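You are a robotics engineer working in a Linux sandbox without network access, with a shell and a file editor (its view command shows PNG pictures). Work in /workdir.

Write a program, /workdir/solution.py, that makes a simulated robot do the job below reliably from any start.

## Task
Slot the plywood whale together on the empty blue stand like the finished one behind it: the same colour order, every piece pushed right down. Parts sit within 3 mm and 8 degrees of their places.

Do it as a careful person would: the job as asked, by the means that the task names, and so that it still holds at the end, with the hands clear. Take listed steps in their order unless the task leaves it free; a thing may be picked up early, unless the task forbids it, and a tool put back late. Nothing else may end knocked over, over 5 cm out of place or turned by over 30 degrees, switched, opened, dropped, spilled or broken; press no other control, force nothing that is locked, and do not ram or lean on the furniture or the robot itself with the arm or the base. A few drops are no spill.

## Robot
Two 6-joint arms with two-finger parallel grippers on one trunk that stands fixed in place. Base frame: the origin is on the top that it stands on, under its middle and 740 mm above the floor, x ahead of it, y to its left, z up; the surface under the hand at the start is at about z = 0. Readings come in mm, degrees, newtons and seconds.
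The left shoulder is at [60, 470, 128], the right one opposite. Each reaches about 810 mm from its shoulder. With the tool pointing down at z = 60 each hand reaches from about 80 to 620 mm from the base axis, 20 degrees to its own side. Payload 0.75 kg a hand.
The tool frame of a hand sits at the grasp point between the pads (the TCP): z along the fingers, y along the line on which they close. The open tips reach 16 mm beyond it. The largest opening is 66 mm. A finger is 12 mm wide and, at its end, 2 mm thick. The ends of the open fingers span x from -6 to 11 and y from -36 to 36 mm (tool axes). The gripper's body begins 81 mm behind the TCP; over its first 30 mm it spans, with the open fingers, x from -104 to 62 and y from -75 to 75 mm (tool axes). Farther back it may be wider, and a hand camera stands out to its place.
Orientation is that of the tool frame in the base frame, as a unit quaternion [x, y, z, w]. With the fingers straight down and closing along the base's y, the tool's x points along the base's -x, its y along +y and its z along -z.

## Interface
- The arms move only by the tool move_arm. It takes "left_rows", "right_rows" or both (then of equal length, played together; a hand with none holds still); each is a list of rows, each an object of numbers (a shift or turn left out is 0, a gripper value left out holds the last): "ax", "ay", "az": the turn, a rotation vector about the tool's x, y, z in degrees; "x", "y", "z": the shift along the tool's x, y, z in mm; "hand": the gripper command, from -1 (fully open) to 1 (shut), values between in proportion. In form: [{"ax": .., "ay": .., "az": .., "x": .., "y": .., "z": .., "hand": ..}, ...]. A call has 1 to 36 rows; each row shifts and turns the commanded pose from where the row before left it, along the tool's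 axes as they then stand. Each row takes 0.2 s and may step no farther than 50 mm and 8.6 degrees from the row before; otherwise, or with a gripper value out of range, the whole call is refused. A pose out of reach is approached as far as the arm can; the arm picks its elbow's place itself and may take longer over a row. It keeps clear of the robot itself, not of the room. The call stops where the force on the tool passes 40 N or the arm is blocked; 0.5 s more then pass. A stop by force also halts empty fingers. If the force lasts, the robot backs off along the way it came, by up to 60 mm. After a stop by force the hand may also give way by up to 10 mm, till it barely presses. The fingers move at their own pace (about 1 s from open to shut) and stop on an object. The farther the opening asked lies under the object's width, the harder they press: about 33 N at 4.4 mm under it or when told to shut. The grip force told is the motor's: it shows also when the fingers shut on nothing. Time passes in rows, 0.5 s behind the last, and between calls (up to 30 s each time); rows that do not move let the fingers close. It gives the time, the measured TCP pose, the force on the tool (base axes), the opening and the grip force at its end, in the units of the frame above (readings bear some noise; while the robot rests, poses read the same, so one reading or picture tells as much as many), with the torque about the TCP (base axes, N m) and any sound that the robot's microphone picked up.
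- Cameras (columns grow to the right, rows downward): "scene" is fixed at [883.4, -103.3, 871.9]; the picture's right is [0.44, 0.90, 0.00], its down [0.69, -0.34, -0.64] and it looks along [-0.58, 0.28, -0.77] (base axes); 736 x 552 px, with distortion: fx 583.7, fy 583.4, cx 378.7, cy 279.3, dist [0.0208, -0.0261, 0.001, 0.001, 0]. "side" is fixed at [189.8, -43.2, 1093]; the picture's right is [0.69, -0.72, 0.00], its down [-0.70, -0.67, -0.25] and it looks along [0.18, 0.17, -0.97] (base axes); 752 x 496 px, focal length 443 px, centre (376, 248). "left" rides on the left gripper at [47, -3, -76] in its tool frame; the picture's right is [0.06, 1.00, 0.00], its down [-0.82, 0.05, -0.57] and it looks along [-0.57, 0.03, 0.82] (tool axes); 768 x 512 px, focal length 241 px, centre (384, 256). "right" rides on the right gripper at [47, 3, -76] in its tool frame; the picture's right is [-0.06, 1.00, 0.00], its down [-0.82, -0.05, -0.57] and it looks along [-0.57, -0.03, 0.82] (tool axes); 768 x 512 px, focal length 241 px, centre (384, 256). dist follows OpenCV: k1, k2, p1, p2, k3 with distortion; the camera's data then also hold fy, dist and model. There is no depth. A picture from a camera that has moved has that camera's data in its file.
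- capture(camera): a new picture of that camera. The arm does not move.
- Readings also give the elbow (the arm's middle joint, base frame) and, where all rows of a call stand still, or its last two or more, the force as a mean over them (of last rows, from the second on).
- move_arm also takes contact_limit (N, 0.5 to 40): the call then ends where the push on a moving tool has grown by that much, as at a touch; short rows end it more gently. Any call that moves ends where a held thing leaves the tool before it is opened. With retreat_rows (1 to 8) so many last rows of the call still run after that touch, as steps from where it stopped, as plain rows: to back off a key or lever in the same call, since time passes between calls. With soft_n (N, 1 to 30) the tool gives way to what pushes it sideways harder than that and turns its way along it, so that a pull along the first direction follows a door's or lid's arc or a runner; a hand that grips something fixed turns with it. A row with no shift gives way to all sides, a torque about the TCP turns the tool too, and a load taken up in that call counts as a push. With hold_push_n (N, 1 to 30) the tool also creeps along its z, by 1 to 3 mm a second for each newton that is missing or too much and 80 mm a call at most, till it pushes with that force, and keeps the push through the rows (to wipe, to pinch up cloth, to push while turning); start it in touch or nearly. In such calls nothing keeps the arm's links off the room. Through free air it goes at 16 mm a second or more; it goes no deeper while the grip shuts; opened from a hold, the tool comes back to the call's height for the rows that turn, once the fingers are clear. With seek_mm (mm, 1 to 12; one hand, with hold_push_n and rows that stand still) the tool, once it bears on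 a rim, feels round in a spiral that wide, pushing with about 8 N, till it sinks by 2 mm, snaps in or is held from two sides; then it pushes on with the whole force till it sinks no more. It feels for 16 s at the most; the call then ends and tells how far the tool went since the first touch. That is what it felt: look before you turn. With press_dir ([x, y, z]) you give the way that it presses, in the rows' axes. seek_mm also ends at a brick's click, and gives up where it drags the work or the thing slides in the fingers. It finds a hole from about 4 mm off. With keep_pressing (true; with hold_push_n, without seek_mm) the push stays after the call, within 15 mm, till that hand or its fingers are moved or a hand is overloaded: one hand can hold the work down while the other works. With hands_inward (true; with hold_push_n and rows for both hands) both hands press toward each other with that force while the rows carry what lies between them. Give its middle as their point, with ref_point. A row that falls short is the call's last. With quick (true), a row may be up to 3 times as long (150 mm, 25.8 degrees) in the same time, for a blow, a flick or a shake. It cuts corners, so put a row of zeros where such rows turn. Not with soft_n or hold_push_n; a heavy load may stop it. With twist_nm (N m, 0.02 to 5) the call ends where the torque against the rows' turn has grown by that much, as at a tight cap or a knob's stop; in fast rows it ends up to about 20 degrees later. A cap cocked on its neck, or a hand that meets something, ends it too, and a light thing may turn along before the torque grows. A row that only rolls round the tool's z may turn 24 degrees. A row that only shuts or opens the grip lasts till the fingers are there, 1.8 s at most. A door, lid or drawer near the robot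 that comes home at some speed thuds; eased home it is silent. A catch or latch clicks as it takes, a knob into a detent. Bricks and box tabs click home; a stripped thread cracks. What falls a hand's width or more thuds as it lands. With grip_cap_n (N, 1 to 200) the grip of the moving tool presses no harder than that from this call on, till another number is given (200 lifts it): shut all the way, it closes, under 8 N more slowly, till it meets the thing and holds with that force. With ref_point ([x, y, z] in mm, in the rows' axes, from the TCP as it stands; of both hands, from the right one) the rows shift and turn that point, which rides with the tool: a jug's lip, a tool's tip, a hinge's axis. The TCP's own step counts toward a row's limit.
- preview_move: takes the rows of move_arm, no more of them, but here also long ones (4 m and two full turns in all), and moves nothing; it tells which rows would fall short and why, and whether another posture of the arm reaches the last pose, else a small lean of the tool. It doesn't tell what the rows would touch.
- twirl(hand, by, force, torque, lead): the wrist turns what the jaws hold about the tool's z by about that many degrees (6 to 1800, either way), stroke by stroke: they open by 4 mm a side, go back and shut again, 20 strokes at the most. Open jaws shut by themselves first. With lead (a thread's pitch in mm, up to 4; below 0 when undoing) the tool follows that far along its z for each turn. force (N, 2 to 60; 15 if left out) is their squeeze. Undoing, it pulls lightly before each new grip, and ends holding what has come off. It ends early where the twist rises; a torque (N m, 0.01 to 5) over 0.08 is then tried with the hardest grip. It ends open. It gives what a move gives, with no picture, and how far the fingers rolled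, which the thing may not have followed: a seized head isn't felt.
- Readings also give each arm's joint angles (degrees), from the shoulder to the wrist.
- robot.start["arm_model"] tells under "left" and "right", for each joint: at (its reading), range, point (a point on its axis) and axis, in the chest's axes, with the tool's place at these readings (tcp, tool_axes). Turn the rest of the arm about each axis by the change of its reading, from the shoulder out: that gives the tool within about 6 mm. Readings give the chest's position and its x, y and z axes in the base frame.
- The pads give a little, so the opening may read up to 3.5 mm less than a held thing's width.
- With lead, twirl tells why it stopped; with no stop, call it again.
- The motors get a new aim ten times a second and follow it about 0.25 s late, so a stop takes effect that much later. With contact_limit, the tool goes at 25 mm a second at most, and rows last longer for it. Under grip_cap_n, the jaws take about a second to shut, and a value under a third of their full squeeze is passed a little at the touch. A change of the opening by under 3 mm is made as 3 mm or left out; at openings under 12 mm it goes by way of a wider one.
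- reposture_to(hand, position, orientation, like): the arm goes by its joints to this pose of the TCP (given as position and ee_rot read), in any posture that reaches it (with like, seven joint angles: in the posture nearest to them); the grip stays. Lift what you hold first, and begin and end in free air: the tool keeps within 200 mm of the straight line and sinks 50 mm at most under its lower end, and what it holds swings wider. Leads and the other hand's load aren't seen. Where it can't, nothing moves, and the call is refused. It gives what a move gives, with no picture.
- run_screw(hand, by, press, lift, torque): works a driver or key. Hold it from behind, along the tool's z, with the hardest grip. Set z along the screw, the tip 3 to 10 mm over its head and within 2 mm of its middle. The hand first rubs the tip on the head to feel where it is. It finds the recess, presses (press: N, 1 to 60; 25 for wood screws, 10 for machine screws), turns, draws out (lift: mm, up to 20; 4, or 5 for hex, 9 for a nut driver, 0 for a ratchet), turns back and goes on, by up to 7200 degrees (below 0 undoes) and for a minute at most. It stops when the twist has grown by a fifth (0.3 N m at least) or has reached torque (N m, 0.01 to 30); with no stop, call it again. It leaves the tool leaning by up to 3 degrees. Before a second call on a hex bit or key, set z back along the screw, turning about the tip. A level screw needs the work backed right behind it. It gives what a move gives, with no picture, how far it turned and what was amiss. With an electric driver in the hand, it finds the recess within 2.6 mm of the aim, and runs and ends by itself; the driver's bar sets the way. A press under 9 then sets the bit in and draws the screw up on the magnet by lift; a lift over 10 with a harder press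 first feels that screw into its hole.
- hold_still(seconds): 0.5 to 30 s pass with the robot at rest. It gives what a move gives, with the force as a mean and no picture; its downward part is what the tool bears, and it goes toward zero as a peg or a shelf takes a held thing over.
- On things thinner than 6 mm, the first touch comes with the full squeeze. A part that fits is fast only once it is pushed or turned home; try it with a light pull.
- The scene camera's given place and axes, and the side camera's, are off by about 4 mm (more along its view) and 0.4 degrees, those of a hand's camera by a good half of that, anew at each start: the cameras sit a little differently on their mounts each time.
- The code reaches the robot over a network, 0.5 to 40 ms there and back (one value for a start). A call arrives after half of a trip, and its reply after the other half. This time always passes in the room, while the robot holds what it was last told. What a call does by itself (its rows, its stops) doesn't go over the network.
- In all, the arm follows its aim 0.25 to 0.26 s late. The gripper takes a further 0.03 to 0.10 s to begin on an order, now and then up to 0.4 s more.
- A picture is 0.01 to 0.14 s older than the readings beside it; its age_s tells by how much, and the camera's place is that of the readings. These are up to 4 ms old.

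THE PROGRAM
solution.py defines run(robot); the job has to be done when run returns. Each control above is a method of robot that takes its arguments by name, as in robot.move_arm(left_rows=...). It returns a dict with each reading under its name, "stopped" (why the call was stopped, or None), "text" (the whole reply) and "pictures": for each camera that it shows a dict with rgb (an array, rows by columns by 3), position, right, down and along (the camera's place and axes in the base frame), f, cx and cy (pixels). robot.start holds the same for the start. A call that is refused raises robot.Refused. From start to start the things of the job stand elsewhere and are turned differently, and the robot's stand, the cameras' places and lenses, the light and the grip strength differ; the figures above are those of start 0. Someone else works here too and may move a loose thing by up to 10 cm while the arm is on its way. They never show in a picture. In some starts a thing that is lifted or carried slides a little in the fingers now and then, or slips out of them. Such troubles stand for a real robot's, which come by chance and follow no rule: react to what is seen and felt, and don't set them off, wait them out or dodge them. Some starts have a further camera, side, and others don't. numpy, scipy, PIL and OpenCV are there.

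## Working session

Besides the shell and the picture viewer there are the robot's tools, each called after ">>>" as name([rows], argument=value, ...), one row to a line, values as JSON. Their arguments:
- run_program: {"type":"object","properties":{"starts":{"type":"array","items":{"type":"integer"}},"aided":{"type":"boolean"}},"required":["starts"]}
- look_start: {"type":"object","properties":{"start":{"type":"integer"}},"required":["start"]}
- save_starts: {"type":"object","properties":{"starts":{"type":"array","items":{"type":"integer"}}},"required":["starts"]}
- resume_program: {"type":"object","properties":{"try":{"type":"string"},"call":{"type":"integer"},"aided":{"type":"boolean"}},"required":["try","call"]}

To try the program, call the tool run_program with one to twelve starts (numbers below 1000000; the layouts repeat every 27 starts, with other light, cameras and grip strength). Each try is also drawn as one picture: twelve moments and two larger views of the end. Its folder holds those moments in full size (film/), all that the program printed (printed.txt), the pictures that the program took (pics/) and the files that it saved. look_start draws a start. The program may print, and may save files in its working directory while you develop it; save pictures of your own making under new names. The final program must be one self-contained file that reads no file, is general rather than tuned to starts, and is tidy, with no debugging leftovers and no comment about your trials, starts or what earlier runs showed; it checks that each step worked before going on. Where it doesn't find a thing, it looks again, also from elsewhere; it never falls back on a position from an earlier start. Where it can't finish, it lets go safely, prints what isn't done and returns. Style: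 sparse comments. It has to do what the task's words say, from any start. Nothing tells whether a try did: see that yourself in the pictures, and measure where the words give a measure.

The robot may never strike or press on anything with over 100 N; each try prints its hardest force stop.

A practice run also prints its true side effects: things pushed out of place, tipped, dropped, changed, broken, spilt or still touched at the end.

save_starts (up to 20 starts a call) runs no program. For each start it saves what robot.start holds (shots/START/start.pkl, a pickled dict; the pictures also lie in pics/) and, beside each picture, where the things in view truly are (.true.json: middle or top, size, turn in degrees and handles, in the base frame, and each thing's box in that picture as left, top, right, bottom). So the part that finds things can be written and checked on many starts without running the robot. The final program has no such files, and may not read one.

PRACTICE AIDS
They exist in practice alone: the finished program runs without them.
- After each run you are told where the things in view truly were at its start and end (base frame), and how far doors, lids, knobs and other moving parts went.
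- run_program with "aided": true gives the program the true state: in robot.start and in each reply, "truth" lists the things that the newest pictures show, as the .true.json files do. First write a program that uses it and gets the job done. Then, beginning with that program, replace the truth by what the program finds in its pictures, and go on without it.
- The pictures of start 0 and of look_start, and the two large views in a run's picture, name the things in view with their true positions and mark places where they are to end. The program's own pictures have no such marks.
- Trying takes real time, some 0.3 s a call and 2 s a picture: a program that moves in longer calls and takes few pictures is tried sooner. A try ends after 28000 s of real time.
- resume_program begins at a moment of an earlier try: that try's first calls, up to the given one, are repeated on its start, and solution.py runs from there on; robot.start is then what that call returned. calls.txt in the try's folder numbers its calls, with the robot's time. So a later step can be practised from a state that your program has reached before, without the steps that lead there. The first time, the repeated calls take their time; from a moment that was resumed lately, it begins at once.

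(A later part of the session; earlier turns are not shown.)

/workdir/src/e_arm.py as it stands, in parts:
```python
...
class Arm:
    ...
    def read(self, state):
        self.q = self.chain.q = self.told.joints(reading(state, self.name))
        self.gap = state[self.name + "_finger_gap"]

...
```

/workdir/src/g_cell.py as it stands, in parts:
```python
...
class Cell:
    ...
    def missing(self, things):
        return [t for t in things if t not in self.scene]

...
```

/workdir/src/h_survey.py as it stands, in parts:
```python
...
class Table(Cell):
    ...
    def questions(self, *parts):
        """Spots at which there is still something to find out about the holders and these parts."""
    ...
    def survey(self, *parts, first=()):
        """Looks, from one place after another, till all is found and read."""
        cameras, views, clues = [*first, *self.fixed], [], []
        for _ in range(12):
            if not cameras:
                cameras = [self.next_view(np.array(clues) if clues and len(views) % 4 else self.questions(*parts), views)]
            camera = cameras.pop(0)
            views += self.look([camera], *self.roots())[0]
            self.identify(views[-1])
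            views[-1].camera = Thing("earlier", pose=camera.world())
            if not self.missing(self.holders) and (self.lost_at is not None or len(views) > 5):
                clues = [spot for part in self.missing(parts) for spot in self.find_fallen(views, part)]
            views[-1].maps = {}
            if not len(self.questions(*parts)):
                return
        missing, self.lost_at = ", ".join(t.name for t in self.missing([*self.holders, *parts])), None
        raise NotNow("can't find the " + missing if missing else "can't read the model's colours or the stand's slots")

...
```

```bash
cd /workdir; cat src/i_job.py; cat dev/mk.sh dev/mkc.sh dev/chaos.py dev/trace.py dev/main.py dev/watchdog.py
```

```text
# ---------------------------------------------------------------- the job

Step = namedtuple("Step", "arm grasp place seat")
LET_GO = 14.0


def attempt(step, *arguments):
    """Runs a step; tells and gives what kept it from working."""
    try:
        step(*arguments)
    except Stuck as trouble:
        print(trouble)
        return trouble
    return None


class Job(Table):
    """Builds the whale: one hand holds a part while the other's camera watches it go in."""

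    def plan(self, part):
        """The next step on the cheapest way of the part to a seat, if there is one."""
        room, here, holder = self.room(but=part), part.world(), self.holder(part)
        holds = list(itertools.product(self.arms, part.pinches))
        if holder is None:
            grasps = part.pinches + (part.rims + part.edges if part.parent is None else [])
            starts = [(pick_strain(arm, here, g, room), arm, g) for arm, g in itertools.product(self.arms, grasps)]
        else:
            starts = [(0, holder, Grasp(-4, inv(part.pose), PLY if holder.gap < 2 * PLY else holder.gap))]
            holds += [starts[0][1:]] if holder.gap < 2 * PLY else []
        ends = []
        for (arm, g), seat in itertools.product(holds, part.seats):
            T = part.host.world() @ seat @ g.frame
            cost = strain(arm, [T, T @ BACK_OFF, shift(z=part.entry + 22) @ T], LET_GO, room, 2 if g.price >= 0 else -1)
            if np.isfinite(cost):
                ends.append((cost + g.price, arm, g, seat))
        for cost, arm, last, seat in sorted(ends, key=lambda end: end[0])[:2]:
            ends += [(cost + 25 + g.price, arm.other, g, None) for g in part.pinches + part.rims if hands_apart(g, last) > 8]
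        routes = [(first + last + 8 * (a is not b), a, g, b, h, seat) for first, a, g in starts if np.isfinite(first)
                  for last, b, h, seat in ends if a is not b or (g is h and seat is not None)]
        for _, a, g, b, h, seat in sorted(routes, key=lambda route: route[0])[:1500]:
            if a is b:
                return Step(a, g, None, seat)
            place = meeting_place(a, g, b, h, room, self.rng) if hands_apart(g, h) > (6 if holder is None else 4) else None
            if place is not None:
                return Step(a, g, None, seat) if holder is None else Step(b, h, place, seat)
        return None

    def watch(self, arm, part, poses):
        """Brings the free arm to where its camera best sees the part at these poses."""
        holder = arm.other
        postures = np.nan_to_num(holder.chain.joints(np.array(poses) @ inv(part.pose)))
        foot = np.mean([T[:3, 3] for T in poses], axis=0) + [0, 0, 15]
        q, cameras = viewpoints(arm, foot, self.rng, 4000, (150, 320), (15, 65))
        rays = foot - cameras[:, :3, 3]
        cost = (np.linalg.norm(rays, axis=1) / 100 - 2.5 * abs(unit(rays) @ poses[0][:3, 1])
                + np.linalg.norm((q - arm.q) * EFFORT, axis=1) / 150)
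        room, order = self.room(arm, balls=map(holder.balls, postures)), np.argsort(cost)[:400]
        order = order[room.clearance(*arm.chain.balls(q[order], hand_balls(WIDE)), far=30) > 24][:25]
        if not len(order):
            raise Stuck(f"no view of the {part.name}")
        others = [t for t in self.scene if t is not part]
        for k, (T, posture) in itertools.product(order, zip(poses, postures)):
            eye = self.blind_eye(arm, cameras[k], [self.fixtures, holder.balls(posture, hand_balls(PLY))])
            ghost = Thing("ghost", pose=T, shape=part.shape)
            own, _, across, _ = eye.outline(ghost, others + [ghost])
            J = eye.slopes(ghost, own, across)[1]
            cov = np.linalg.inv(J.T @ J / 4 + np.diag(1 / np.square([4, 1, 4, 1, 5, 1])))
            cost[k] += 5 * np.sqrt(cov.diagonal() @ [1, 0, 1, 0, 1, 0]) / len(poses)
        arm.open_to(WIDE)
        self.go(arm, q[order[cost[order].argmin()]])

    def confirm(self, cameras, thing, *subjects):
        """Looks, and gives up the step unless the thing, and a held subject, show about where they were."""
        before, loads = thing.world(), [arm.load for arm in self.arms if arm.load is not None]
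        for load in loads:
            self.belief.loosen(load, *self.slack(load))
        fit = self.look(cameras, *subjects)[1]
        move = to_vec(inv(before) @ thing.world())
        if thing not in self.scene or np.linalg.norm(move[:3]) > 14 or np.linalg.norm(move[3:]) > 8:
            raise Stuck(f"the {thing.name} has moved")
        for each in [thing, *loads]:
            share, count = fit.support(*self.group(each))
            if share < 0.3 and count > 25:
                if each not in loads:
                    self.forget(each)
                raise Stuck(f"the {each.name} isn't where it was")

    def take(self, arm, part, grasp):
        """From just in front of the part: moves in and shuts."""
        arm.line(part.world() @ grasp.frame @ shift(z=-16))
        arm.settle(part.world() @ grasp.frame @ shift(z=-16), PAD, 2.5 if grasp.width == PLY else 1.5)
        arm.line(part.world() @ grasp.frame, 4, free=grasp.width == PLY)
        arm.settle(part.world() @ grasp.frame, PAD, 1.5 if grasp.width == PLY else 4, 2)
        miss = to_vec(inv(arm.pose() @ shift(*PAD)) @ part.world() @ grasp.frame @ shift(*PAD))
        arm.grip(0)
        if not -4 < arm.gap - grasp.width < 2.5:
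            arm.grip(opening(grasp.width))
            raise Stuck(f"the {part.name} isn't in the fingers")
        pad = grasp.frame @ shift(*PAD)
        pose = shift(*PAD) @ from_vec(miss * [1, 0, 1, 0, 1, 0]) @ inv(pad)
        self.belief.put(part, arm.hand, pose, IN_HAND if grasp.width == PLY else BY_EDGES, pad)
        arm.load = part

    def pick(self, arm, part, grasp):
        source = part.parent
        arm.open_to(WIDE)
        over = arm.chain.joints(shift(z=70) @ part.world() @ grasp.frame @ BACK_OFF)
        if joint_room(over) > 0 and self.room().clearance(*arm.chain.balls(over, arm.bulk())) > 15:
            self.go(arm, over)
        self.confirm([arm.camera, self.fixed[0]], part, *self.roots())
        arm.open_to(opening(grasp.width))
        self.go(arm, arm.chain.joints(part.world() @ grasp.frame @ BACK_OFF))
        self.confirm([arm.camera], part, *self.roots())
        self.take(arm, part, grasp)
        if source is not part.host:
            for holder in self.holders:
                self.belief.loosen(holder, ON_TABLE * (source in (holder, None)))
            arm.line(shift(z=22) @ arm.pose(), 5, free=False)
            for _ in range(3):
                arm.line(shift(z=34) @ arm.pose(), 12)
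                if self.room(arm, floor=0).clearance(*arm.chain.balls(arm.q, arm.bulk())) > 3:
                    break

    def drag(self, part):
        """Slides a fallen part under the fingertips to where it can be grasped."""
        room, here, table = self.room(but=part), part.world(), self.table_top()
        solid = part.shape.in_space(part.shape.inner_points(2, 5), -PLY / 2 * np.sign(here[2, 1]))
        spot, balls = apply(here, solid[np.linalg.norm(solid - part.shape.middle, axis=1).argmin()]), part.shape.balls(here)
        things, ways = self.room(but=part, floor=-50), []
        for angle, length in itertools.product(range(0, 360, 20), (35, 60, 90, 130)):
            way = apply(turn("z", angle), (length, 0, 0))
            gaps = things.clearance(balls[:, :3] + np.linspace(0, way, 10)[:, None], balls[:, 3])
            if gaps.min() > min(gaps[0], 4) - 2 and cv2.pointPolygonTest(table, (spot + way)[:2].tolist(), True) > 10:
                cost = min(pick_strain(arm, shift(*way) @ here, g, room) for arm in self.arms for g in part.edges if g.price == 8)
                ways.append((min(cost, 30) + length / 40 - gaps[-1] / 10, way))
        for _, way in sorted(ways, key=lambda option: option[0])[:6] if abs(here[2, 1]) > 0.8 else []:
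            hands = []
            for arm, azimuth, tilt, roll in itertools.product(self.arms, range(0, 360, 30), (15, 32, 48), range(0, 360, 90)):
                T = shift(*spot) @ turn("z", azimuth) @ turn("y", 180 - tilt) @ turn("z", roll) @ shift(-5.5, 0, -16)
                poses = [shift(*way * share) @ T @ move for share in (0, 0.5, 1) for move in (np.eye(4), BACK_OFF)]
                hands.append((strain(arm, poses, 0, room, 2) + tilt / 10, arm, T))
            cost, arm, T = min(hands, key=lambda option: option[0])
            if np.isfinite(cost):
                arm.open_to(0)
                self.go(arm, arm.chain.joints(T @ BACK_OFF))
                arm.line(T @ shift(z=-10))
                arm.line(shift(z=-3) @ T, 4, free=False)
                arm.line(shift(*way - [0, 0, 3]) @ T, 5, free=False)
                part.pose = shift(*way) @ here
                arm.line(arm.pose() @ BACK_OFF)
                return self.forget(part)
        raise NotNow(f"the {part.name} is out of reach")

    def hand_over(self, part, taker, grasp, place):
        giver = taker.other
        self.go(giver, giver.chain.joints(place @ inv(part.pose)))
        self.watch(taker, part, [part.world()])
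        self.confirm([taker.camera], part, part)
        taker.open_to(opening(grasp.width))
        self.go(taker, taker.chain.joints(part.world() @ grasp.frame @ BACK_OFF), 15)
        self.confirm([taker.camera], part, part)
        self.take(taker, part, grasp)
        giver.load = None
        giver.grip(opening(giver.gap))
        giver.line(giver.pose() @ BACK_OFF, 8)

    def insert(self, arm, part, seat):
        def above(height):
            return part.host.world() @ shift(z=height) @ seat

        def hand(height):
            return above(height) @ inv(part.pose)

        def push(height):
            """Lowers the part by short steps as long as it follows, and looks how high it then is."""
            start = max(part.offset()[2], height)
            for z in np.linspace(start, height, int((start - height) / 13) + 2)[1:]:
                arm.line(hand(z), 3, free=False)
                if part.offset()[2] > z + 4:
                    break
            self.touched(part)
            self.confirm([watcher.camera], self.stand, self.stand, part)
            return part.offset()[2]

        def pass_gate(top, bottom, free):
            arm.line(hand(top + 5), 5, free)
            self.confirm([watcher.camera, arm.camera], self.stand, self.stand, part)
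            arm.settle(hand(top + 2.5), apply(part.pose, part.feet), 0.7 if part is self.body else 1.3, 6 if top == part.entry else 3)
            return push(bottom) < bottom + 3

        watcher = arm.other
        if not part.meshed():
            self.go(arm, arm.chain.joints(hand(part.entry + 22)))
        self.watch(watcher, part, [above(part.entry + 10), above(0)])
        self.confirm([watcher.camera, arm.camera], self.stand, self.stand, part)
        for top, bottom in part.gates:
            if part.offset()[2] > bottom + 3 and not any(pass_gate(top, bottom, top == part.entry and not k) for k in range(5)):
                raise Stuck(f"the {part.name} doesn't go in")
        for beyond, enough in ((4, 1.2), (8, 2.2), (11, 2.2)):
            if push(-beyond) < enough:
                break
        self.leave_in_slot(arm)
        self.look([watcher.camera, arm.camera], self.stand)

    def touched(self, part):
        self.belief.loosen(self.stand, ON_TABLE * 0.7)
        if part is not self.body:
            self.belief.loosen(self.body, IN_STAND)

    def leave_in_slot(self, arm):
        part, height = arm.load, arm.load.offset()[2]
        arm.relax()
        self.belief.put(part, part.host, shift(z=height if height > 2.2 else 0) @ part.nearest_seat(), IN_SLOT)
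        self.touched(part)
        arm.load = None
        arm.grip(LET_GO)
        arm.line(arm.pose() @ BACK_OFF, 8)

    def check_load(self, arm):
        part, arm.load = arm.load, None
        if part.parent is arm.hand:
            arm.grip(0)
            if arm.gap > EMPTY:
                arm.load = part
            else:
                self.forget(part)
                part.parent = None

    def withdraw(self, arm):
        """Gets a hand out into free air. A part that sticks in the whale is left there."""
        part, start = arm.load, arm.pose()
        if part is not None and part.meshed():
            if not part.caught():
                arm.line(shift(z=11) @ start, 3, free=False)
                if arm.pose()[2, 3] > start[2, 3] + 6:
                    return arm.line(shift(z=part.entry + 20 - part.offset()[2]) @ arm.pose(), free=False)
                arm.line(start, 3, free=False)
            self.leave_in_slot(arm)
        elif self.room(arm, floor=0).clearance(*arm.chain.balls(arm.q, arm.bulk())) < (12 if self.lost_at is None else 60):
            if part is None:
                arm.open_to(max(arm.gap, LET_GO))
            arm.line(start @ BACK_OFF if part is None else shift(z=30) @ start, free=False)

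    def recover(self):
        for step, loaded in ((self.check_load, True), (self.withdraw, False), (self.withdraw, True)):
            for arm in self.arms:
                if (arm.load is not None) == loaded:
                    attempt(step, arm)

    def set_down(self, arm):
        """Lays the arm's load on a free spot of the table."""
        part, table = arm.load, self.table_top()
        room, things = self.room(arm, floor=0), self.room(arm, floor=-100)
        for lean, x, y, yaw in self.rng.uniform((-70, 0, -450, -180), (70, 450, 450, 180), (4000, 4)):
            T = on_table(x, y, yaw) @ turn("x", lean) @ turn("y", 4 * yaw) @ shift(*-part.shape.middle)
            T[2, 3] += PLY - apply(T, part.shape.in_space(part.shape.poly))[:, 2].min()
            T, balls = T @ inv(part.pose), part.shape.balls(T)
            if (cv2.pointPolygonTest(table, (x, y), True) > 30 and things.clearance(balls[:, :3], balls[:, 3]) > 40
                    and np.isfinite(strain(arm, [T, T @ BACK_OFF, shift(z=150) @ T], opening(arm.gap), room, 4))):
                self.go(arm, arm.chain.joints(shift(z=150) @ T))
                arm.line(T, 8, free=False)
                self.forget(part)
                arm.load = part.parent = None
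                arm.grip(opening(arm.gap))
                return arm.line(arm.pose() @ BACK_OFF)
        raise Stuck(f"no place to put the {part.name} down")

    def advance(self, part):
        """Takes the next step with the part, from wherever it is."""
        if len(self.questions(part)):
            return self.survey(part)
        step, holder = self.plan(part), self.holder(part)
        if step is None and part.parent is None:
            self.drag(part)
        elif step is None:
            raise (NotNow if holder is None else Stuck)(f"the {part.name} is out of reach")
        elif holder is None:
            self.pick(step.arm, part, step.grasp)
        elif holder is step.arm:
            self.insert(holder, part, step.seat)
        else:
            self.hand_over(part, step.arm, step.grasp, step.place)

    def fit(self, part):
        """Takes one step after another, whatever became of the last, till the part is seated."""
        for _ in range(20):
            if part in self.scene and part.seated():
                return
            trouble = attempt(self.advance, part)
            if trouble is not None:
                self.recover()
            if isinstance(trouble, NotNow):
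                break
        for arm in self.arms:
            if arm.load is not None:
                self.set_down(arm)

    def inspect(self):
        """Measures anew, from both hands, how each part sits."""
        for arm in self.arms:
            postures, cameras = self.free_viewpoints(arm, apply(self.stand.world(), (0, 0, 90)), (220, 300))
            if len(postures):
                arm.open_to(WIDE)
                self.go(arm, postures[(cameras[:, 2, 3] + 0.3 * np.linalg.norm((postures - arm.q) * EFFORT, axis=1)).argmin()], 30)
        for part in self.parts:
            if part.parent is part.host:
                self.belief.loosen(part, IN_STAND if part is self.body else IN_SLOT)
        self.look([arm.camera for arm in self.arms], self.stand)

    def build(self):
        for arm in self.arms:
            self.park(arm)
        self.find_kit()
        for arm in self.arms:
            self.calibrate(arm)
        for _ in range(3):
            for part in [self.body, *self.ribs[::-1], self.spout, self.tail]:
                if part is self.body or self.body.seated():
                    self.fit(part)
            self.inspect()
            if not self.undone():
                return

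    def undone(self):
        return [part.name for part in self.parts if not (part in self.scene and part.seated())]


def run(robot):
    job = Job(robot)
    if attempt(job.build) is not None:
        job.recover()
    for arm in job.arms:
        if arm.load is not None:
            attempt(job.set_down, arm)
        attempt(job.park, arm)
    print("Not in place: " + ", ".join(job.undone()) if job.undone() else "The whale is finished.")
#!/bin/bash
cd /workdir; dev/build.sh ${1:-3000} src/[a-i]_*.py dev/trace.py dev/main.py
#!/bin/bash
# mkc.sh drops moves [bodydrop] [seed]
cd /workdir; echo "DROPS, MOVES, BODY_DROP, SEED = $1, $2, ${3:-0}, ${4:-0}" > /tmp/cfg.py; dev/build.sh 5000 src/[a-i]_*.py dev/trace.py /tmp/cfg.py dev/chaos.py dev/main.py


# ---- practice only: staged drops and displaced beliefs
CHAOS = {'rng': None, 'drops': {}, 'moves': {}}
class Recorder(Recorder):
    def __getattr__(s, name):
        plain = super().__getattr__(name)
        if name != 'move_arm': return plain
        def call(**k):
            job = STATE['job']; key = next(iter(k)); rows = k[key]; arm = job.arms[key.startswith('r')]; rng = CHAOS['rng']
            if arm.load is not None and arm.other.load is None and arm.load.name in CHAOS['drops'] and 'hand' not in rows[0] and not arm.load.meshed():
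                CHAOS['drops'][arm.load.name] -= len(rows)
                if CHAOS['drops'][arm.load.name] < 0:
                    cut = max(1, len(rows) + CHAOS['drops'].pop(arm.load.name))
                    r = plain(**{key: rows[:cut]}); log('CHAOS drop', arm.load.name, r[arm.name + '_position'])
                    plain(**{key: [{'hand': 1 - (arm.gap + 7) / 33}]}); r = dict(plain(**{key: [{'hand': 1.0}]})); r['stopped'] = 'staged drop'
                    return r
            return plain(**k)
        return call
def displaced(name):
    f = getattr(Job, name)
    def g(job, arm, part, *a):
        if CHAOS['moves'].pop((name, part.name), None):
            rng = CHAOS['rng']; root = job.stand if name == 'insert' else part.parent or part
            d = unit(rng.normal(size=2)) * rng.uniform(30, 100); p = root.pose[:2, 3]; yaw = rng.normal(0, 10)
            root.pose = shift(*(p + d)) @ turn('z', yaw) @ shift(*-p) @ root.pose; log('CHAOS move', root.name, d, yaw)
        return f(job, arm, part, *a)
    setattr(Job, name, g)
_install = install
def install():
    _install(); displaced('pick'); displaced('insert')
_init = Job.__init__
def init(job, robot):
    _init(job, robot); rng = CHAOS['rng'] = np.random.default_rng(int(abs(robot.start['pictures']['scene']['position'][0]) * 1000) + SEED)
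    names = [p.name for p in job.parts]
    CHAOS['drops'] = {n: int(rng.integers(12, 60)) for n in rng.choice(names[1:] if not BODY_DROP else names[:1], DROPS, replace=False)}
    CHAOS['moves'] = {(rng.choice(['pick', 'insert']), n): 1 for n in rng.choice(names, MOVES, replace=False)}
    log('CHAOS', CHAOS['drops'], list(CHAOS['moves']))
Job.__init__ = init


# ---- practice only: logging, overlays, recording
import pickle, time, os, functools, traceback
np.set_printoptions(precision=2, suppress=True, linewidth=220)
LOG = []
T0 = time.time()
STATE = {'n': 0, 'depth': 0, 'calls': 0, 'job': None}
def log(*a):
    with open('log.txt', 'a') as f: print('%3d' % STATE['calls'], ' ' * STATE['depth'], *a, file=f)
class Recorder:
    def __init__(s, robot): s.robot = robot; s.start = robot.start; s.Refused = robot.Refused
    def __getattr__(s, name):
        def call(**k):
            STATE['calls'] += 1
            r = getattr(s.robot, name)(**k)
            LOG.append((name, k, {a: b for a, b in r.items() if a != 'pictures'}, {c: {a: b for a, b in p.items() if a != 'rgb'} for c, p in r.get('pictures', {}).items()}))
            if name == 'move_arm':
                STATE['last'] = r
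                if r['stopped'] or any(w in r['text'] for w in ('short', 'ound', 'thud', 'click', 'clear')): log('TEXT', r['stopped'], r['text'][:400].replace('\n', ' | '))
            return r
        return call
def overlay(view, fit, name, sc=1.5):
    im = cv2.resize((np.clip(view.rgb, 0, 1) ** 0.8 * 255).astype('uint8')[:, :, ::-1], None, fx=sc, fy=sc, interpolation=cv2.INTER_CUBIC)
    for v, thing, own, found, across, plain, _ in fit.marks:
        if v is view:
            px = view.slopes(thing, own, across)[0]; miss = ((found - px) * across).sum(1)
            for p, m, q in zip(px, miss, plain):
                cv2.circle(im, (int((p[0] + .5) * sc * 16 - 8), int((p[1] + .5) * sc * 16 - 8)), 10, (0, 255, 0) if abs(m) < 1.2 and q > .15 else (0, 0, 255) if q > .15 else (255, 0, 255), -1, cv2.LINE_AA, 4)
    os.makedirs('ov', exist_ok=True); cv2.imwrite(f'ov/{name}.jpg', im, [cv2.IMWRITE_JPEG_QUALITY, 88])
def nm(a):
    if isinstance(a, (Thing, Arm)): return a.name
    if isinstance(a, (int, float, str, np.floating)): return str(a if isinstance(a, str) else round(float(a), 1))
    return '.'
def traced(cls, name, after=None, head=True):
    f = getattr(cls, name)
    @functools.wraps(f)
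    def g(self, *a, **k):
        STATE['insp'] = name == 'inspect' or STATE.get('insp') and name != 'fit'
        if head: log(name, *[nm(x) for x in a if nm(x) != '.'])
        STATE['depth'] += 1; t = time.process_time()
        try:
            r = f(self, *a, **k)
            if after: after(self, r, time.process_time() - t, *a, **k)
            return r
        except Stuck as e:
            if not getattr(e, 'told', 0): log('STUCK', e); e.told = 1
            raise
        finally: STATE['depth'] -= 1
    setattr(cls, name, g)
def after_follow(arm, r, t, path, free=True):
    d = arm.pose()[:3, 3] - arm.chain.tool(path[-1])[:3, 3]; s = STATE['last']
    log('>', arm.name[0], len(path), 'free' if free else 'push', 'miss', d.round(1), (arm.q - path[-1]), 'gap', arm.gap, 'F', np.round(s[arm.name + '_ft_force']), 'q', arm.q.round().astype(int))
SHOTS = []
def after_look(job, r, t, cameras, *subjects):
    if r is None: return
    views, fit = r
    for k, v in enumerate(views):
        overlay(v, fit, '%03d_%s' % (STATE['calls'], v.camera.name))
    things = list(dict.fromkeys(m[1] for m in fit.marks))
    log('look', *[v.camera.name[:2] for v in views], '%.1fs' % t, 'chi %.0f' % fit.surprise, ' '.join('%s %.2f/%d' % (x.name[:3], *fit.support(*job.group(x))) for x in subjects if x in job.scene))
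    p = STATE.get('part')
    if p in job.scene and p.host in job.scene and p.seats and np.linalg.norm(p.offset()[:2]) < 20:
        log('    ', p.name, 'off', p.offset(), 'sd', job.belief.spread(p, p.host).round(1), 'sup %.2f/%d' % fit.support(p), 'in', p.parent.name, slide(p), 'lean %.1f' % job.body.offset()[3] if p is not job.body else '')
    elif p in job.scene: log('    ', p.name, 'sup %.2f/%d' % fit.support(p), slide(p))
    if STATE.get('insp'): [log('    ', x.name, x.offset(), '%.2f/%d' % fit.support(x)) for x in job.parts if x in job.scene and x.seats]
    SHOTS.append((STATE['calls'], [v.camera.name for v in views], {x.name: x.world() for x in job.fixed + [a.camera for a in job.arms]}, {x.name: x.world() for x in job.scene}, {a.name: (a.q, a.gap, a.pose()) for a in job.arms}, nm(p)))
def slide(p):
    return to_vec(shift(*-PAD) @ p.pose @ inv(STATE['held']) @ shift(*PAD)).round(1) if p.parent is not None and 'hand' in p.parent.name else ''
def tilt_of(g): return '%.0f@%.0f,%.0f' % (np.degrees(np.arctan2(g[2, 0] * -1, -g[2, 2])), *apply(g, PAD)[[0, 2]])
def after_plan(job, r, t, part):
    STATE['part'] = part
    if r is None: return log('%.1fs' % t, 'no plan')
    log('%.1fs' % t, r.arm.name, tilt_of(r.grasp.frame), 'w%.0f' % r.grasp.width, None if r.place is None else to_vec(r.place).round(), 'noseat' if r.seat is None else '')
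def after_take(job, r, t, arm, part, grasp): STATE['held'] = part.pose
def after_identify(job, r, t, view, *a):
    log('%.1fs' % t, 'missing', [x.name for x in job.holders + job.parts if x not in job.scene], 'colours', bool(job.ribs[0].seats), 'slots', bool(job.body.seats))
def after_sweep(hunt, r, t, group, plane, reach, *a):
    if reach[0] > 17 and group[0].name != 'ghost': log('sweep', group[0].name, group[0].colour, reach, '%.2f' % r[0], to_vec(inv(group[0].world()) @ r[1] @ group[0].world()).round() if reach[0] < 200 else (r[1] @ group[0].world())[:2, 3].round(), '%.1fs' % t)
def after_fallen(job, r, t, views, part):
    log('fallen', part.name, '%.1fs' % t, np.round(r), (apply(part.pose, part.shape.middle).round(), part.pose[:3, 1].round(2), part.pose[:3, 2].round(2)) if part in job.scene else '')
def after_try(job, r, t, views, thing, poses, *a): log('try', thing.name, len(poses), '%.2f' % r[0], '%.1fs' % t)
def install():
    traced(Job, 'find_fallen', after_fallen, False); traced(Job, 'try_poses', after_try, False)
    traced(Arm, 'follow', after_follow, False); traced(Arm, 'grip', lambda a, r, t, g: log('gap', a.gap, STATE['last'][a.name + '_grasp_force']))
    traced(Job, 'look', after_look, False); traced(Job, 'plan', after_plan); traced(Job, 'take', after_take); traced(Job, 'identify', after_identify, False); traced(Hunt, 'sweep', after_sweep, False)
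    for n in TRACE:
        if hasattr(Job, n): traced(Job, n)
TRACE = ['calibrate', 'watch', 'pick', 'hand_over', 'insert', 'park', 'survey', 'press', 'inspect', 'forget', 'fit', 'next_view', 'set_down', 'recover', 'drag']
def finish(job):
    pickle.dump((LOG, SHOTS, {k: v for k, v in job.robot.start.items() if k != 'pictures'}, job.balance), open('rec.pkl', 'wb'))
    for a in job.arms: log(a.name, 'base', to_vec(a.chain.parent.pose), 'off', a.chain.offsets, 'cam', a.camera.pose[:3, 3], 'fr', a.friction)
    for x in job.scene:
        if "'" not in x.name: log('END', x.name, apply(x.world(), x.shape.middle).round(1), '%.1f' % heading(x.world()), x.offset() if x in job.parts and x.seats else '')
    print('real %.0f cpu %.0f calls %d' % (time.time() - T0, time.process_time(), STATE['calls']))


_plain, _Job = run, Job
class Job(_Job):
    def __init__(s, robot):
        super().__init__(robot); STATE['job'] = s
def run(robot):
    install()
    try: _plain(Recorder(robot))
    except Exception: log(traceback.format_exc()); print(traceback.format_exc())
    finish(STATE['job'])


import faulthandler, sys
_run = run
def run(robot):
    faulthandler.dump_traceback_later(WATCHDOG, exit=True, file=sys.__stderr__)
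    try:
        _run(robot)
    finally:
        faulthandler.cancel_dump_traceback_later()
```

```bash
cd /workdir; sed -n 95,165p src/d_vision.py; cat dev/base.py dev/mock.py dev/v4.py dev/sum.py; ls runs/014_start0 | head -30
```

```text
    off = abs((hue - mid + 180) % 360 - 180)
    return (step(spread * 1.2 - off, spread * 0.8) * step(sat - low + (low == 0), 0.12) * step(high - sat + (high == 1), 0.1)
            * step(value - (0.28 if colour == "white" else 0.06), 0.06))


def in_shade(rgb, colour):
    """In the shade, lit only by the yellow table, the cool colours turn grey."""
    value = rgb.max(-1)
    return 0.6 * step(0.22 - value, 0.06) * step(rgb[..., 2] / (value + 1e-3) - 0.65, 0.15) * (COLOURS.get(colour, [0])[0] > 150)


def table_balance(rgb):
    """Channel gains that give the table its usual colour."""
    rgb, gains = rgb[::4, ::4].astype(np.float32) / 255, np.ones(3)
    hue, sat, value = np.moveaxis(cv2.cvtColor(rgb, cv2.COLOR_RGB2HSV), -1, 0)
    table = (hue > 33) & (hue < 65) & (sat > 0.28) & (sat < 0.68) & (value > 0.2) & (value < 0.95)
    if table.mean() > 0.03:
        gains = TABLE_RGB / np.median(rgb[table] / rgb[table].sum(1, keepdims=True), axis=0)
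    return np.clip(gains / gains.mean(), 0.8, 1.25)


def camera_pose(picture):
    R = np.array([picture["right"], picture["down"], picture["along"]], float).T
    return frame(picture["position"], Rotation.from_matrix(R).as_matrix())


def sample(image, px):
    flat = np.clip(px, -1e4, 1e4).reshape(-1, 2).astype(np.float32)
    count = len(flat)
    flat = np.vstack([flat, np.zeros((1024 - count % 1024, 2), np.float32)]).reshape(-1, 1024, 2)
    out = cv2.remap(image, flat, None, cv2.INTER_LINEAR, borderMode=cv2.BORDER_REPLICATE)
    return out.reshape((-1,) + image.shape[2:])[:count].reshape(px.shape[:-1] + image.shape[2:])


class Eye:
    """What a camera can see past the robot, which is given as balls."""

    def __init__(self, picture, camera, balls):
        self.camera, self.dist = camera, picture.get("dist")
        self.size = np.array(picture["rgb"].shape[1::-1])
        self.f = np.array([picture["f"], picture.get("fy", picture["f"])])
        self.centre = np.array([picture["cx"], picture["cy"]]) - 0.5
        self.cover = np.full(self.size[::-1], 5000, np.float32)
        centres, radii = apply(inv(camera.world()), balls[:, :3]), balls[:, 3:] + 1.5
        away = np.linalg.norm(centres, axis=1, keepdims=True)
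        u = unit(np.cross(centres, [0.01, 1, 0]))
        v, angle = np.cross(unit(centres), u), np.radians(np.arange(0, 360, 30))[:, None, None]
        rings = self.pixels(centres + radii * 1.04 * (u * np.cos(angle) + v * np.sin(angle))).clip(-3000, 3000).astype(np.int32)
        for k in np.argsort(-away[:, 0]):
            if centres[k, 2] > radii[k, 0]:
                cv2.fillConvexPoly(self.cover, rings[:, k].copy(), float(away[k, 0] - radii[k, 0] / 2))

    def pixels(self, local):
        xy = local[..., :2] / np.maximum(local[..., 2:], 1.0)
        if self.dist is not None:
            k1, k2, p1, p2, k3 = self.dist
            r2 = np.minimum((xy ** 2).sum(-1, keepdims=True), 1.5)
            xy = (xy * (1 + r2 * (k1 + r2 * (k2 + r2 * k3))) + 2 * xy * (xy @ [p2, p1])[..., None] + r2 * [p2, p1])
        return xy * self.f + self.centre

    def open_at(self, px, away):
        return ((px > 2) & (px < self.size - 3)).all(-1) & (sample(self.cover, px) > away)

    def project(self, points):
        """The points' pixels, and whether they are in the picture and in front of the robot."""
        local = apply(inv(self.camera.world()), points)
        px = self.pixels(local)
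        return px, (local[..., 2] > 15) & self.open_at(px, np.linalg.norm(local, axis=-1))

    def first_hits(self, points, things):
        """For the rays through the points: how far along them each thing is met."""
import sys,pickle,time,glob,os,re; sys.path.insert(0,'/workdir/dev'); import tab
exec(''.join(open(f).read() for f in sorted(glob.glob('/workdir/src/[a-i]_*.py')))); exec(open('/workdir/dev/trace.py').read())
from PIL import Image
from dbg import sheet
class Rec:
    def __init__(s,run):
        s.dir=f'/workdir/runs/{run}'; s.log,s.shots,s.start,s.balance=pickle.load(open(s.dir+'/rec.pkl','rb'))[:4]; s.text=open(s.dir+'/log.txt').read()
        fs=[f for f in sorted(glob.glob(s.dir+'/pics/*.png'),key=lambda f:int(os.path.basename(f).split('_')[0])) if '/000_' not in f]; cs=[i+1 for i,x in enumerate(s.log) if x[3]]; s.files=dict(zip(cs,fs))
    def picture(s,call,cam):
        for c in range(call,call-4,-1):
            if cam in s.log[c-1][3]:
                p=dict(s.log[c-1][3][cam]); p['rgb']=np.array(Image.open(s.files[c]).convert('RGB')); return p
    def shot(s,call): return next(x for x in s.shots if x[0]==call)
    def view(s,call,cam):
        _,cams,C,W,A,part=s.shot(call)
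        balls=np.vstack([np.c_[apply(T,hand_balls(max(g,6))[:,:3]),hand_balls(max(g,6))[:,3]] for q,g,T in A.values()])
        return View(s.picture(call,cam),Thing(cam,pose=C[cam]),balls,s.balance[cam]),W
    def shows(s): return [(int(a)+1,b) for a,b in re.findall(r'(\d+) +SHOW (\w+)',s.text)]
def rect(v,T,x0,x1,z0,z1,sc,y=0,flat=False,grid=10):
    X,Z=np.meshgrid(np.arange(x0,x1,1/sc)+.5/sc,np.arange(z1,z0,-1/sc)-.5/sc)
    px=v.project(apply(T,np.stack([X,Z,X*0+y] if flat else [X,X*0+y,Z],-1)))[0]
    im=(np.clip(sample(v.rgb,px),0,1)**.7*255).astype('uint8')[:,:,::-1].copy(); o=im.copy()
    for x in range(int(np.ceil(x0/grid))*grid,x1,grid): cv2.line(o,(int((x-x0)*sc),0),(int((x-x0)*sc),9999),(0,0,0),1); cv2.putText(im,str(x),(int((x-x0)*sc)+2,12),0,.4,(0,0,255))
    for z in range(int(np.ceil(z0/grid))*grid,z1,grid): cv2.line(o,(0,int((z1-z)*sc)),(9999,int((z1-z)*sc)),(0,0,0),1); cv2.putText(im,str(z),(2,int((z1-z)*sc)-2),0,.4,(0,0,255))
    return cv2.addWeighted(im,.75,o,.25,0)
# kinematic dry run with still pictures; --blind: things come from the truth and looks do nothing
import sys,pickle,os,time
sys.path.insert(0,'/workdir/dev'); import tab
os.chdir('/workdir'); exec(open('solution.py').read())
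class Mock:
    class Refused(Exception): pass
    def __init__(s,n):
        s.start=pickle.load(open(f'shots/{n}/start.pkl','rb')); s.truth=list(tab.truth(n).values()); s.r=dict(s.start); s.calls=0; s.rows=0; s.pics=0; s.r['stopped']=None
    def move_arm(s,**k):
        s.r=dict(s.r); s.calls+=1
        for h in ('left','right'):
            T=frame(s.r[h+'_position'],Rotation.from_quat(s.r[h+'_ee_rot']).as_matrix()); rows=k.get(h+'_rows') or []; assert len(rows)<=36
            for r in rows:
                v=np.array([r.get(a,0) for a in ('x','y','z','ax','ay','az')],float); assert np.linalg.norm(v[:3])<=50 and np.linalg.norm(v[3:])<=8.6,v
                T=T@from_vec(v); s.rows+=1
                if 'hand' in r: s.r[h+'_finger_gap']=max(33*(1-r['hand']),4.5)
            s.r[h+'_position']=T[:3,3]; s.r[h+'_ee_rot']=Rotation.from_matrix(T[:3,:3]).as_quat()
        return s.r
    def hold_still(s,seconds): return s.r
    def capture(s,camera): s.pics+=1; return {'pictures':{camera:s.start['pictures'][camera]}}
def from_truth(job,*a,**k):
    if job.scene: return
    B=job.belief; blocks=list(job.blocks)
    for t in m.truth:
        n=t['name']; P=on_table(*t['centre'][:2],t['yaw'])
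        x=job.stand if 'stand' in n else job.rail if 'rail' in n else blocks.pop() if 'block' in n else job.model if 'model' in n else None
        if x: B.put(x,None,P,ON_TABLE*2); job.scene+=[x]+(job.model_parts if x is job.model else [])
    for t in m.truth:
        n=t['name']; P=on_table(*t['centre'][:2],t['yaw'])
        part=next((p for p in job.parts if p.name.split()[0] in n and ('rib' in n)==('rib' in p.name)),None)
        if part is None: continue
        P=P@(shift(-16,0,8) if part is job.body else turn('z',-90)@shift(z=8))
        h=min([job.rail]+job.blocks,key=lambda x:np.linalg.norm(x.pose[:2,3]-P[:2,3]))
        B.put(part,h,inv(h.pose)@P,IN_GROOVE); job.scene.append(part)
    job.body.seats=[ON_STAND]
    for k,r in enumerate(job.ribs): r.assign(SLOTS[k+1],DEPTHS[k+1])
if '--blind' in sys.argv:
    class F:
        marks=[]; surprise=0
        def support(s,*a,**k): return 1.0,100
    def look(s,cams,*a): m.pics+=len(cams); return [],F()
    Job.look=look; Job.survey=from_truth; Arm.SAG=Arm.SAG*0; Arm.FRICTION=Arm.FRICTION*0; Arm.FRICTION_BY_LOAD=Arm.FRICTION_BY_LOAD*0
m=Mock(int(sys.argv[1])); os.makedirs('/tmp/m'+sys.argv[1],exist_ok=True); os.chdir('/tmp/m'+sys.argv[1]); open('log.txt','w'); t=time.time(); run(m); print('calls',m.calls,'rows',m.rows,'pics',m.pics,'time',time.time()-t)
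exec(open('dev/base.py').read())
class R:
    def capture(s,camera): return {'pictures':s.start['pictures']}
for n in map(int,sys.argv[1:]):
    r=R(); r.start=pickle.load(open(f'shots/{n}/start.pkl','rb')); TR=tab.truth(n); J=Table(r); t=time.time(); J.lost_at=None; out=[]
    for cam in J.fixed[:1 if os.environ.get('ONE') else 2]+[a.camera for a in J.arms]:
        had=list(J.scene); v=J.look([cam],*J.roots())[0][0]; J.identify(v)
        out.append(cam.name[:2]+':'+''.join(x.name[0].upper() if x in J.holders else x.name[0] for x in J.scene if x not in had and "'" not in x.name)+('+c' if J.ribs[0].seats else '')+('+s' if J.body.seats else ''))
        if not len(J.questions(*J.parts)): break
    errs=[]
    for x in J.scene:
        if "'" in x.name: continue
        c=[(np.linalg.norm(apply(x.world(),x.shape.middle)-t_['centre']),t_['yaw']) for k,t_ in TR.items() if x.name.split()[0] in k and (x.name!='blue rib' or 'rib' in k)]
        if c and x is not J.model and min(c)[0]>22: errs.append('%s %.0f'%(x.name,min(c)[0]))
        if c and x is J.stand and J.body.seats and abs((heading(x.world()@J.body.seats[0])-min(c)[1]+180)%360-180)>5: errs.append('DIRECTION')
        if c and x is J.body and abs((heading(x.world())-min(c)[1]+180)%360-180)>5: errs.append('BODYDIR')
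    if J.ribs[0].seats and (np.diff([x.seats[0][0,3] for x in J.ribs])<0).any(): errs.append('ORDER')
    print(n,' '.join(out),'MISSING',[x.name for x in J.holders+J.parts if x not in J.scene],errs,'%.0fs'%(time.time()-t),flush=True)
import sys,re,glob
for d in sorted(sum([glob.glob(f'runs/{a}*') for a in sys.argv[1:]],[])):
    t=open(d+'/log.txt').read(); print('==',d)
    chunks=re.split(r'(?m)^\s*\d+  fit ',t)
    print('  survey views',len(re.findall('next_view',chunks[0])),'looks',chunks[0].count(' look '),re.findall(r'STUCK.*|forget.*',chunks[0]))
    for c in chunks[1:]:
        name=c.split()[0]; ev=[]
        for l in c.split('\n'):
            m=re.match(r'\s*(\d+) +(pick|hand_over|insert|survey|recover|forget|STUCK|TEXT|Traceback|next_view|set_down)(.*)',l)
            if m: ev.append({'pick':'P'+m[3][1:2],'hand_over':'H','insert':'I'+m[3][1:2],'recover':'','next_view':'v'}.get(m[2],f'[{m[1]} {m[2]}{m[3][:70]}]'))
        z=[float(x[2]) for x in [re.findall(r'-?\d+\.?\d*',y) for y in re.findall(r'off \[([^\]]*)\] sd',c)]]
        F=[max(abs(float(v)) for v in x.split()) for x in re.findall(r'F \[([^\]]*)\]',c)]
        print('  %-6s'%name,' '.join(e for e in ev if e),'| z',' '.join('%.0f'%v if v>3 else '%.1f'%v for v in z[1:]),'| F %.0f'%max(F+[0]))
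calls.txt
film
film.png
log.txt
ov
pics
printed.txt
rec.pkl
solution.py
```

View /workdir/start0/pics/000_scene.png

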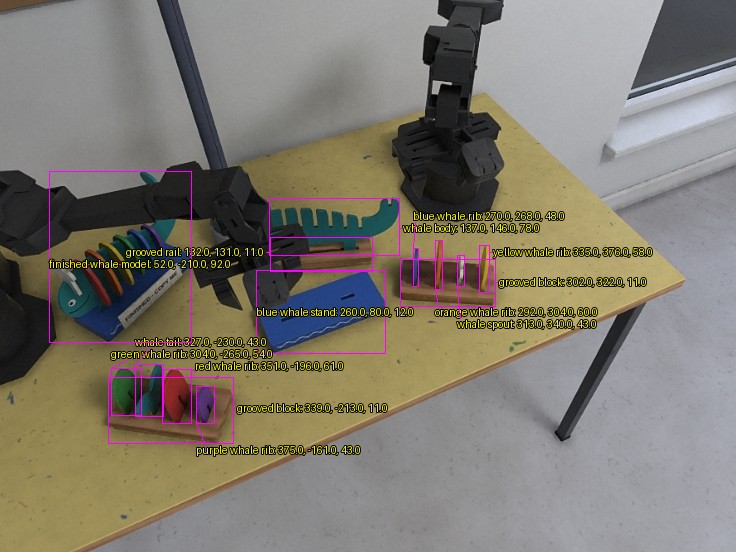

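```bash
cd /workdir; cp -r src dev/src_v6; python3 - <<'E'
import re
p='src/h_survey.py'; s=open(p).read()
s=s.replace("""            if not len(self.questions(*parts)):
                return
        missing,""","""            if not self.missing(self.holders + self.parts):
                self.lost_at = None
            if not len(self.questions(*parts)):
                return
        missing,""")
open(p,'w').write(s)
E
dev/mk.sh 4000; (timeout 300 python3 dev/mock.py 0 --blind | tail -3) & (timeout 300 python3 dev/mock.py 13 --blind | tail -3); wait; timeout 250 python3 dev/v4.py 15 16 18 19 & timeout 250 python3 dev/v4.py 20 21 23 25 26; wait
```

```text
1971 solution.py
1537:    """Builds the whale: one hand holds a part while the other's camera watches it go in."""
The whale is finished.
real 21 cpu 22 calls 235
calls 235 rows 2627 pics 137 time 21.423929452896118
The whale is finished.
real 30 cpu 30 calls 257
calls 257 rows 2982 pics 141 time 29.618271112442017
15 sc:SRbBoybsBrgptM+c+s MISSING [] [] 6s
20 sc:SRbBrgptBoybsM+s si:+c+s MISSING [] [] 12s
16 sc:SBrgptBoybsM+c+s si:Rb+c+s MISSING [] [] 11s
21 sc:SRbBoybsBrgptM+c+s MISSING [] [] 7s
18 sc:SRbBrgtBoybsMp+c+s MISSING [] [] 4s
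19 sc:SRbBoybsBrgpt+s si:+s le:+s ri:+s MISSING ['model'] [] 9s
23 sc:SRbBrptBoybs+s si:Mg+s le:+s ri:+s MISSING [] [] 12s
25 sc:SRbBrgptBoybM+s si:s+c+s MISSING [] [] 7s
26 sc:RbBrgptBybo si:Ss+s le:M+s ri:+c+s MISSING [] [] 7s
```

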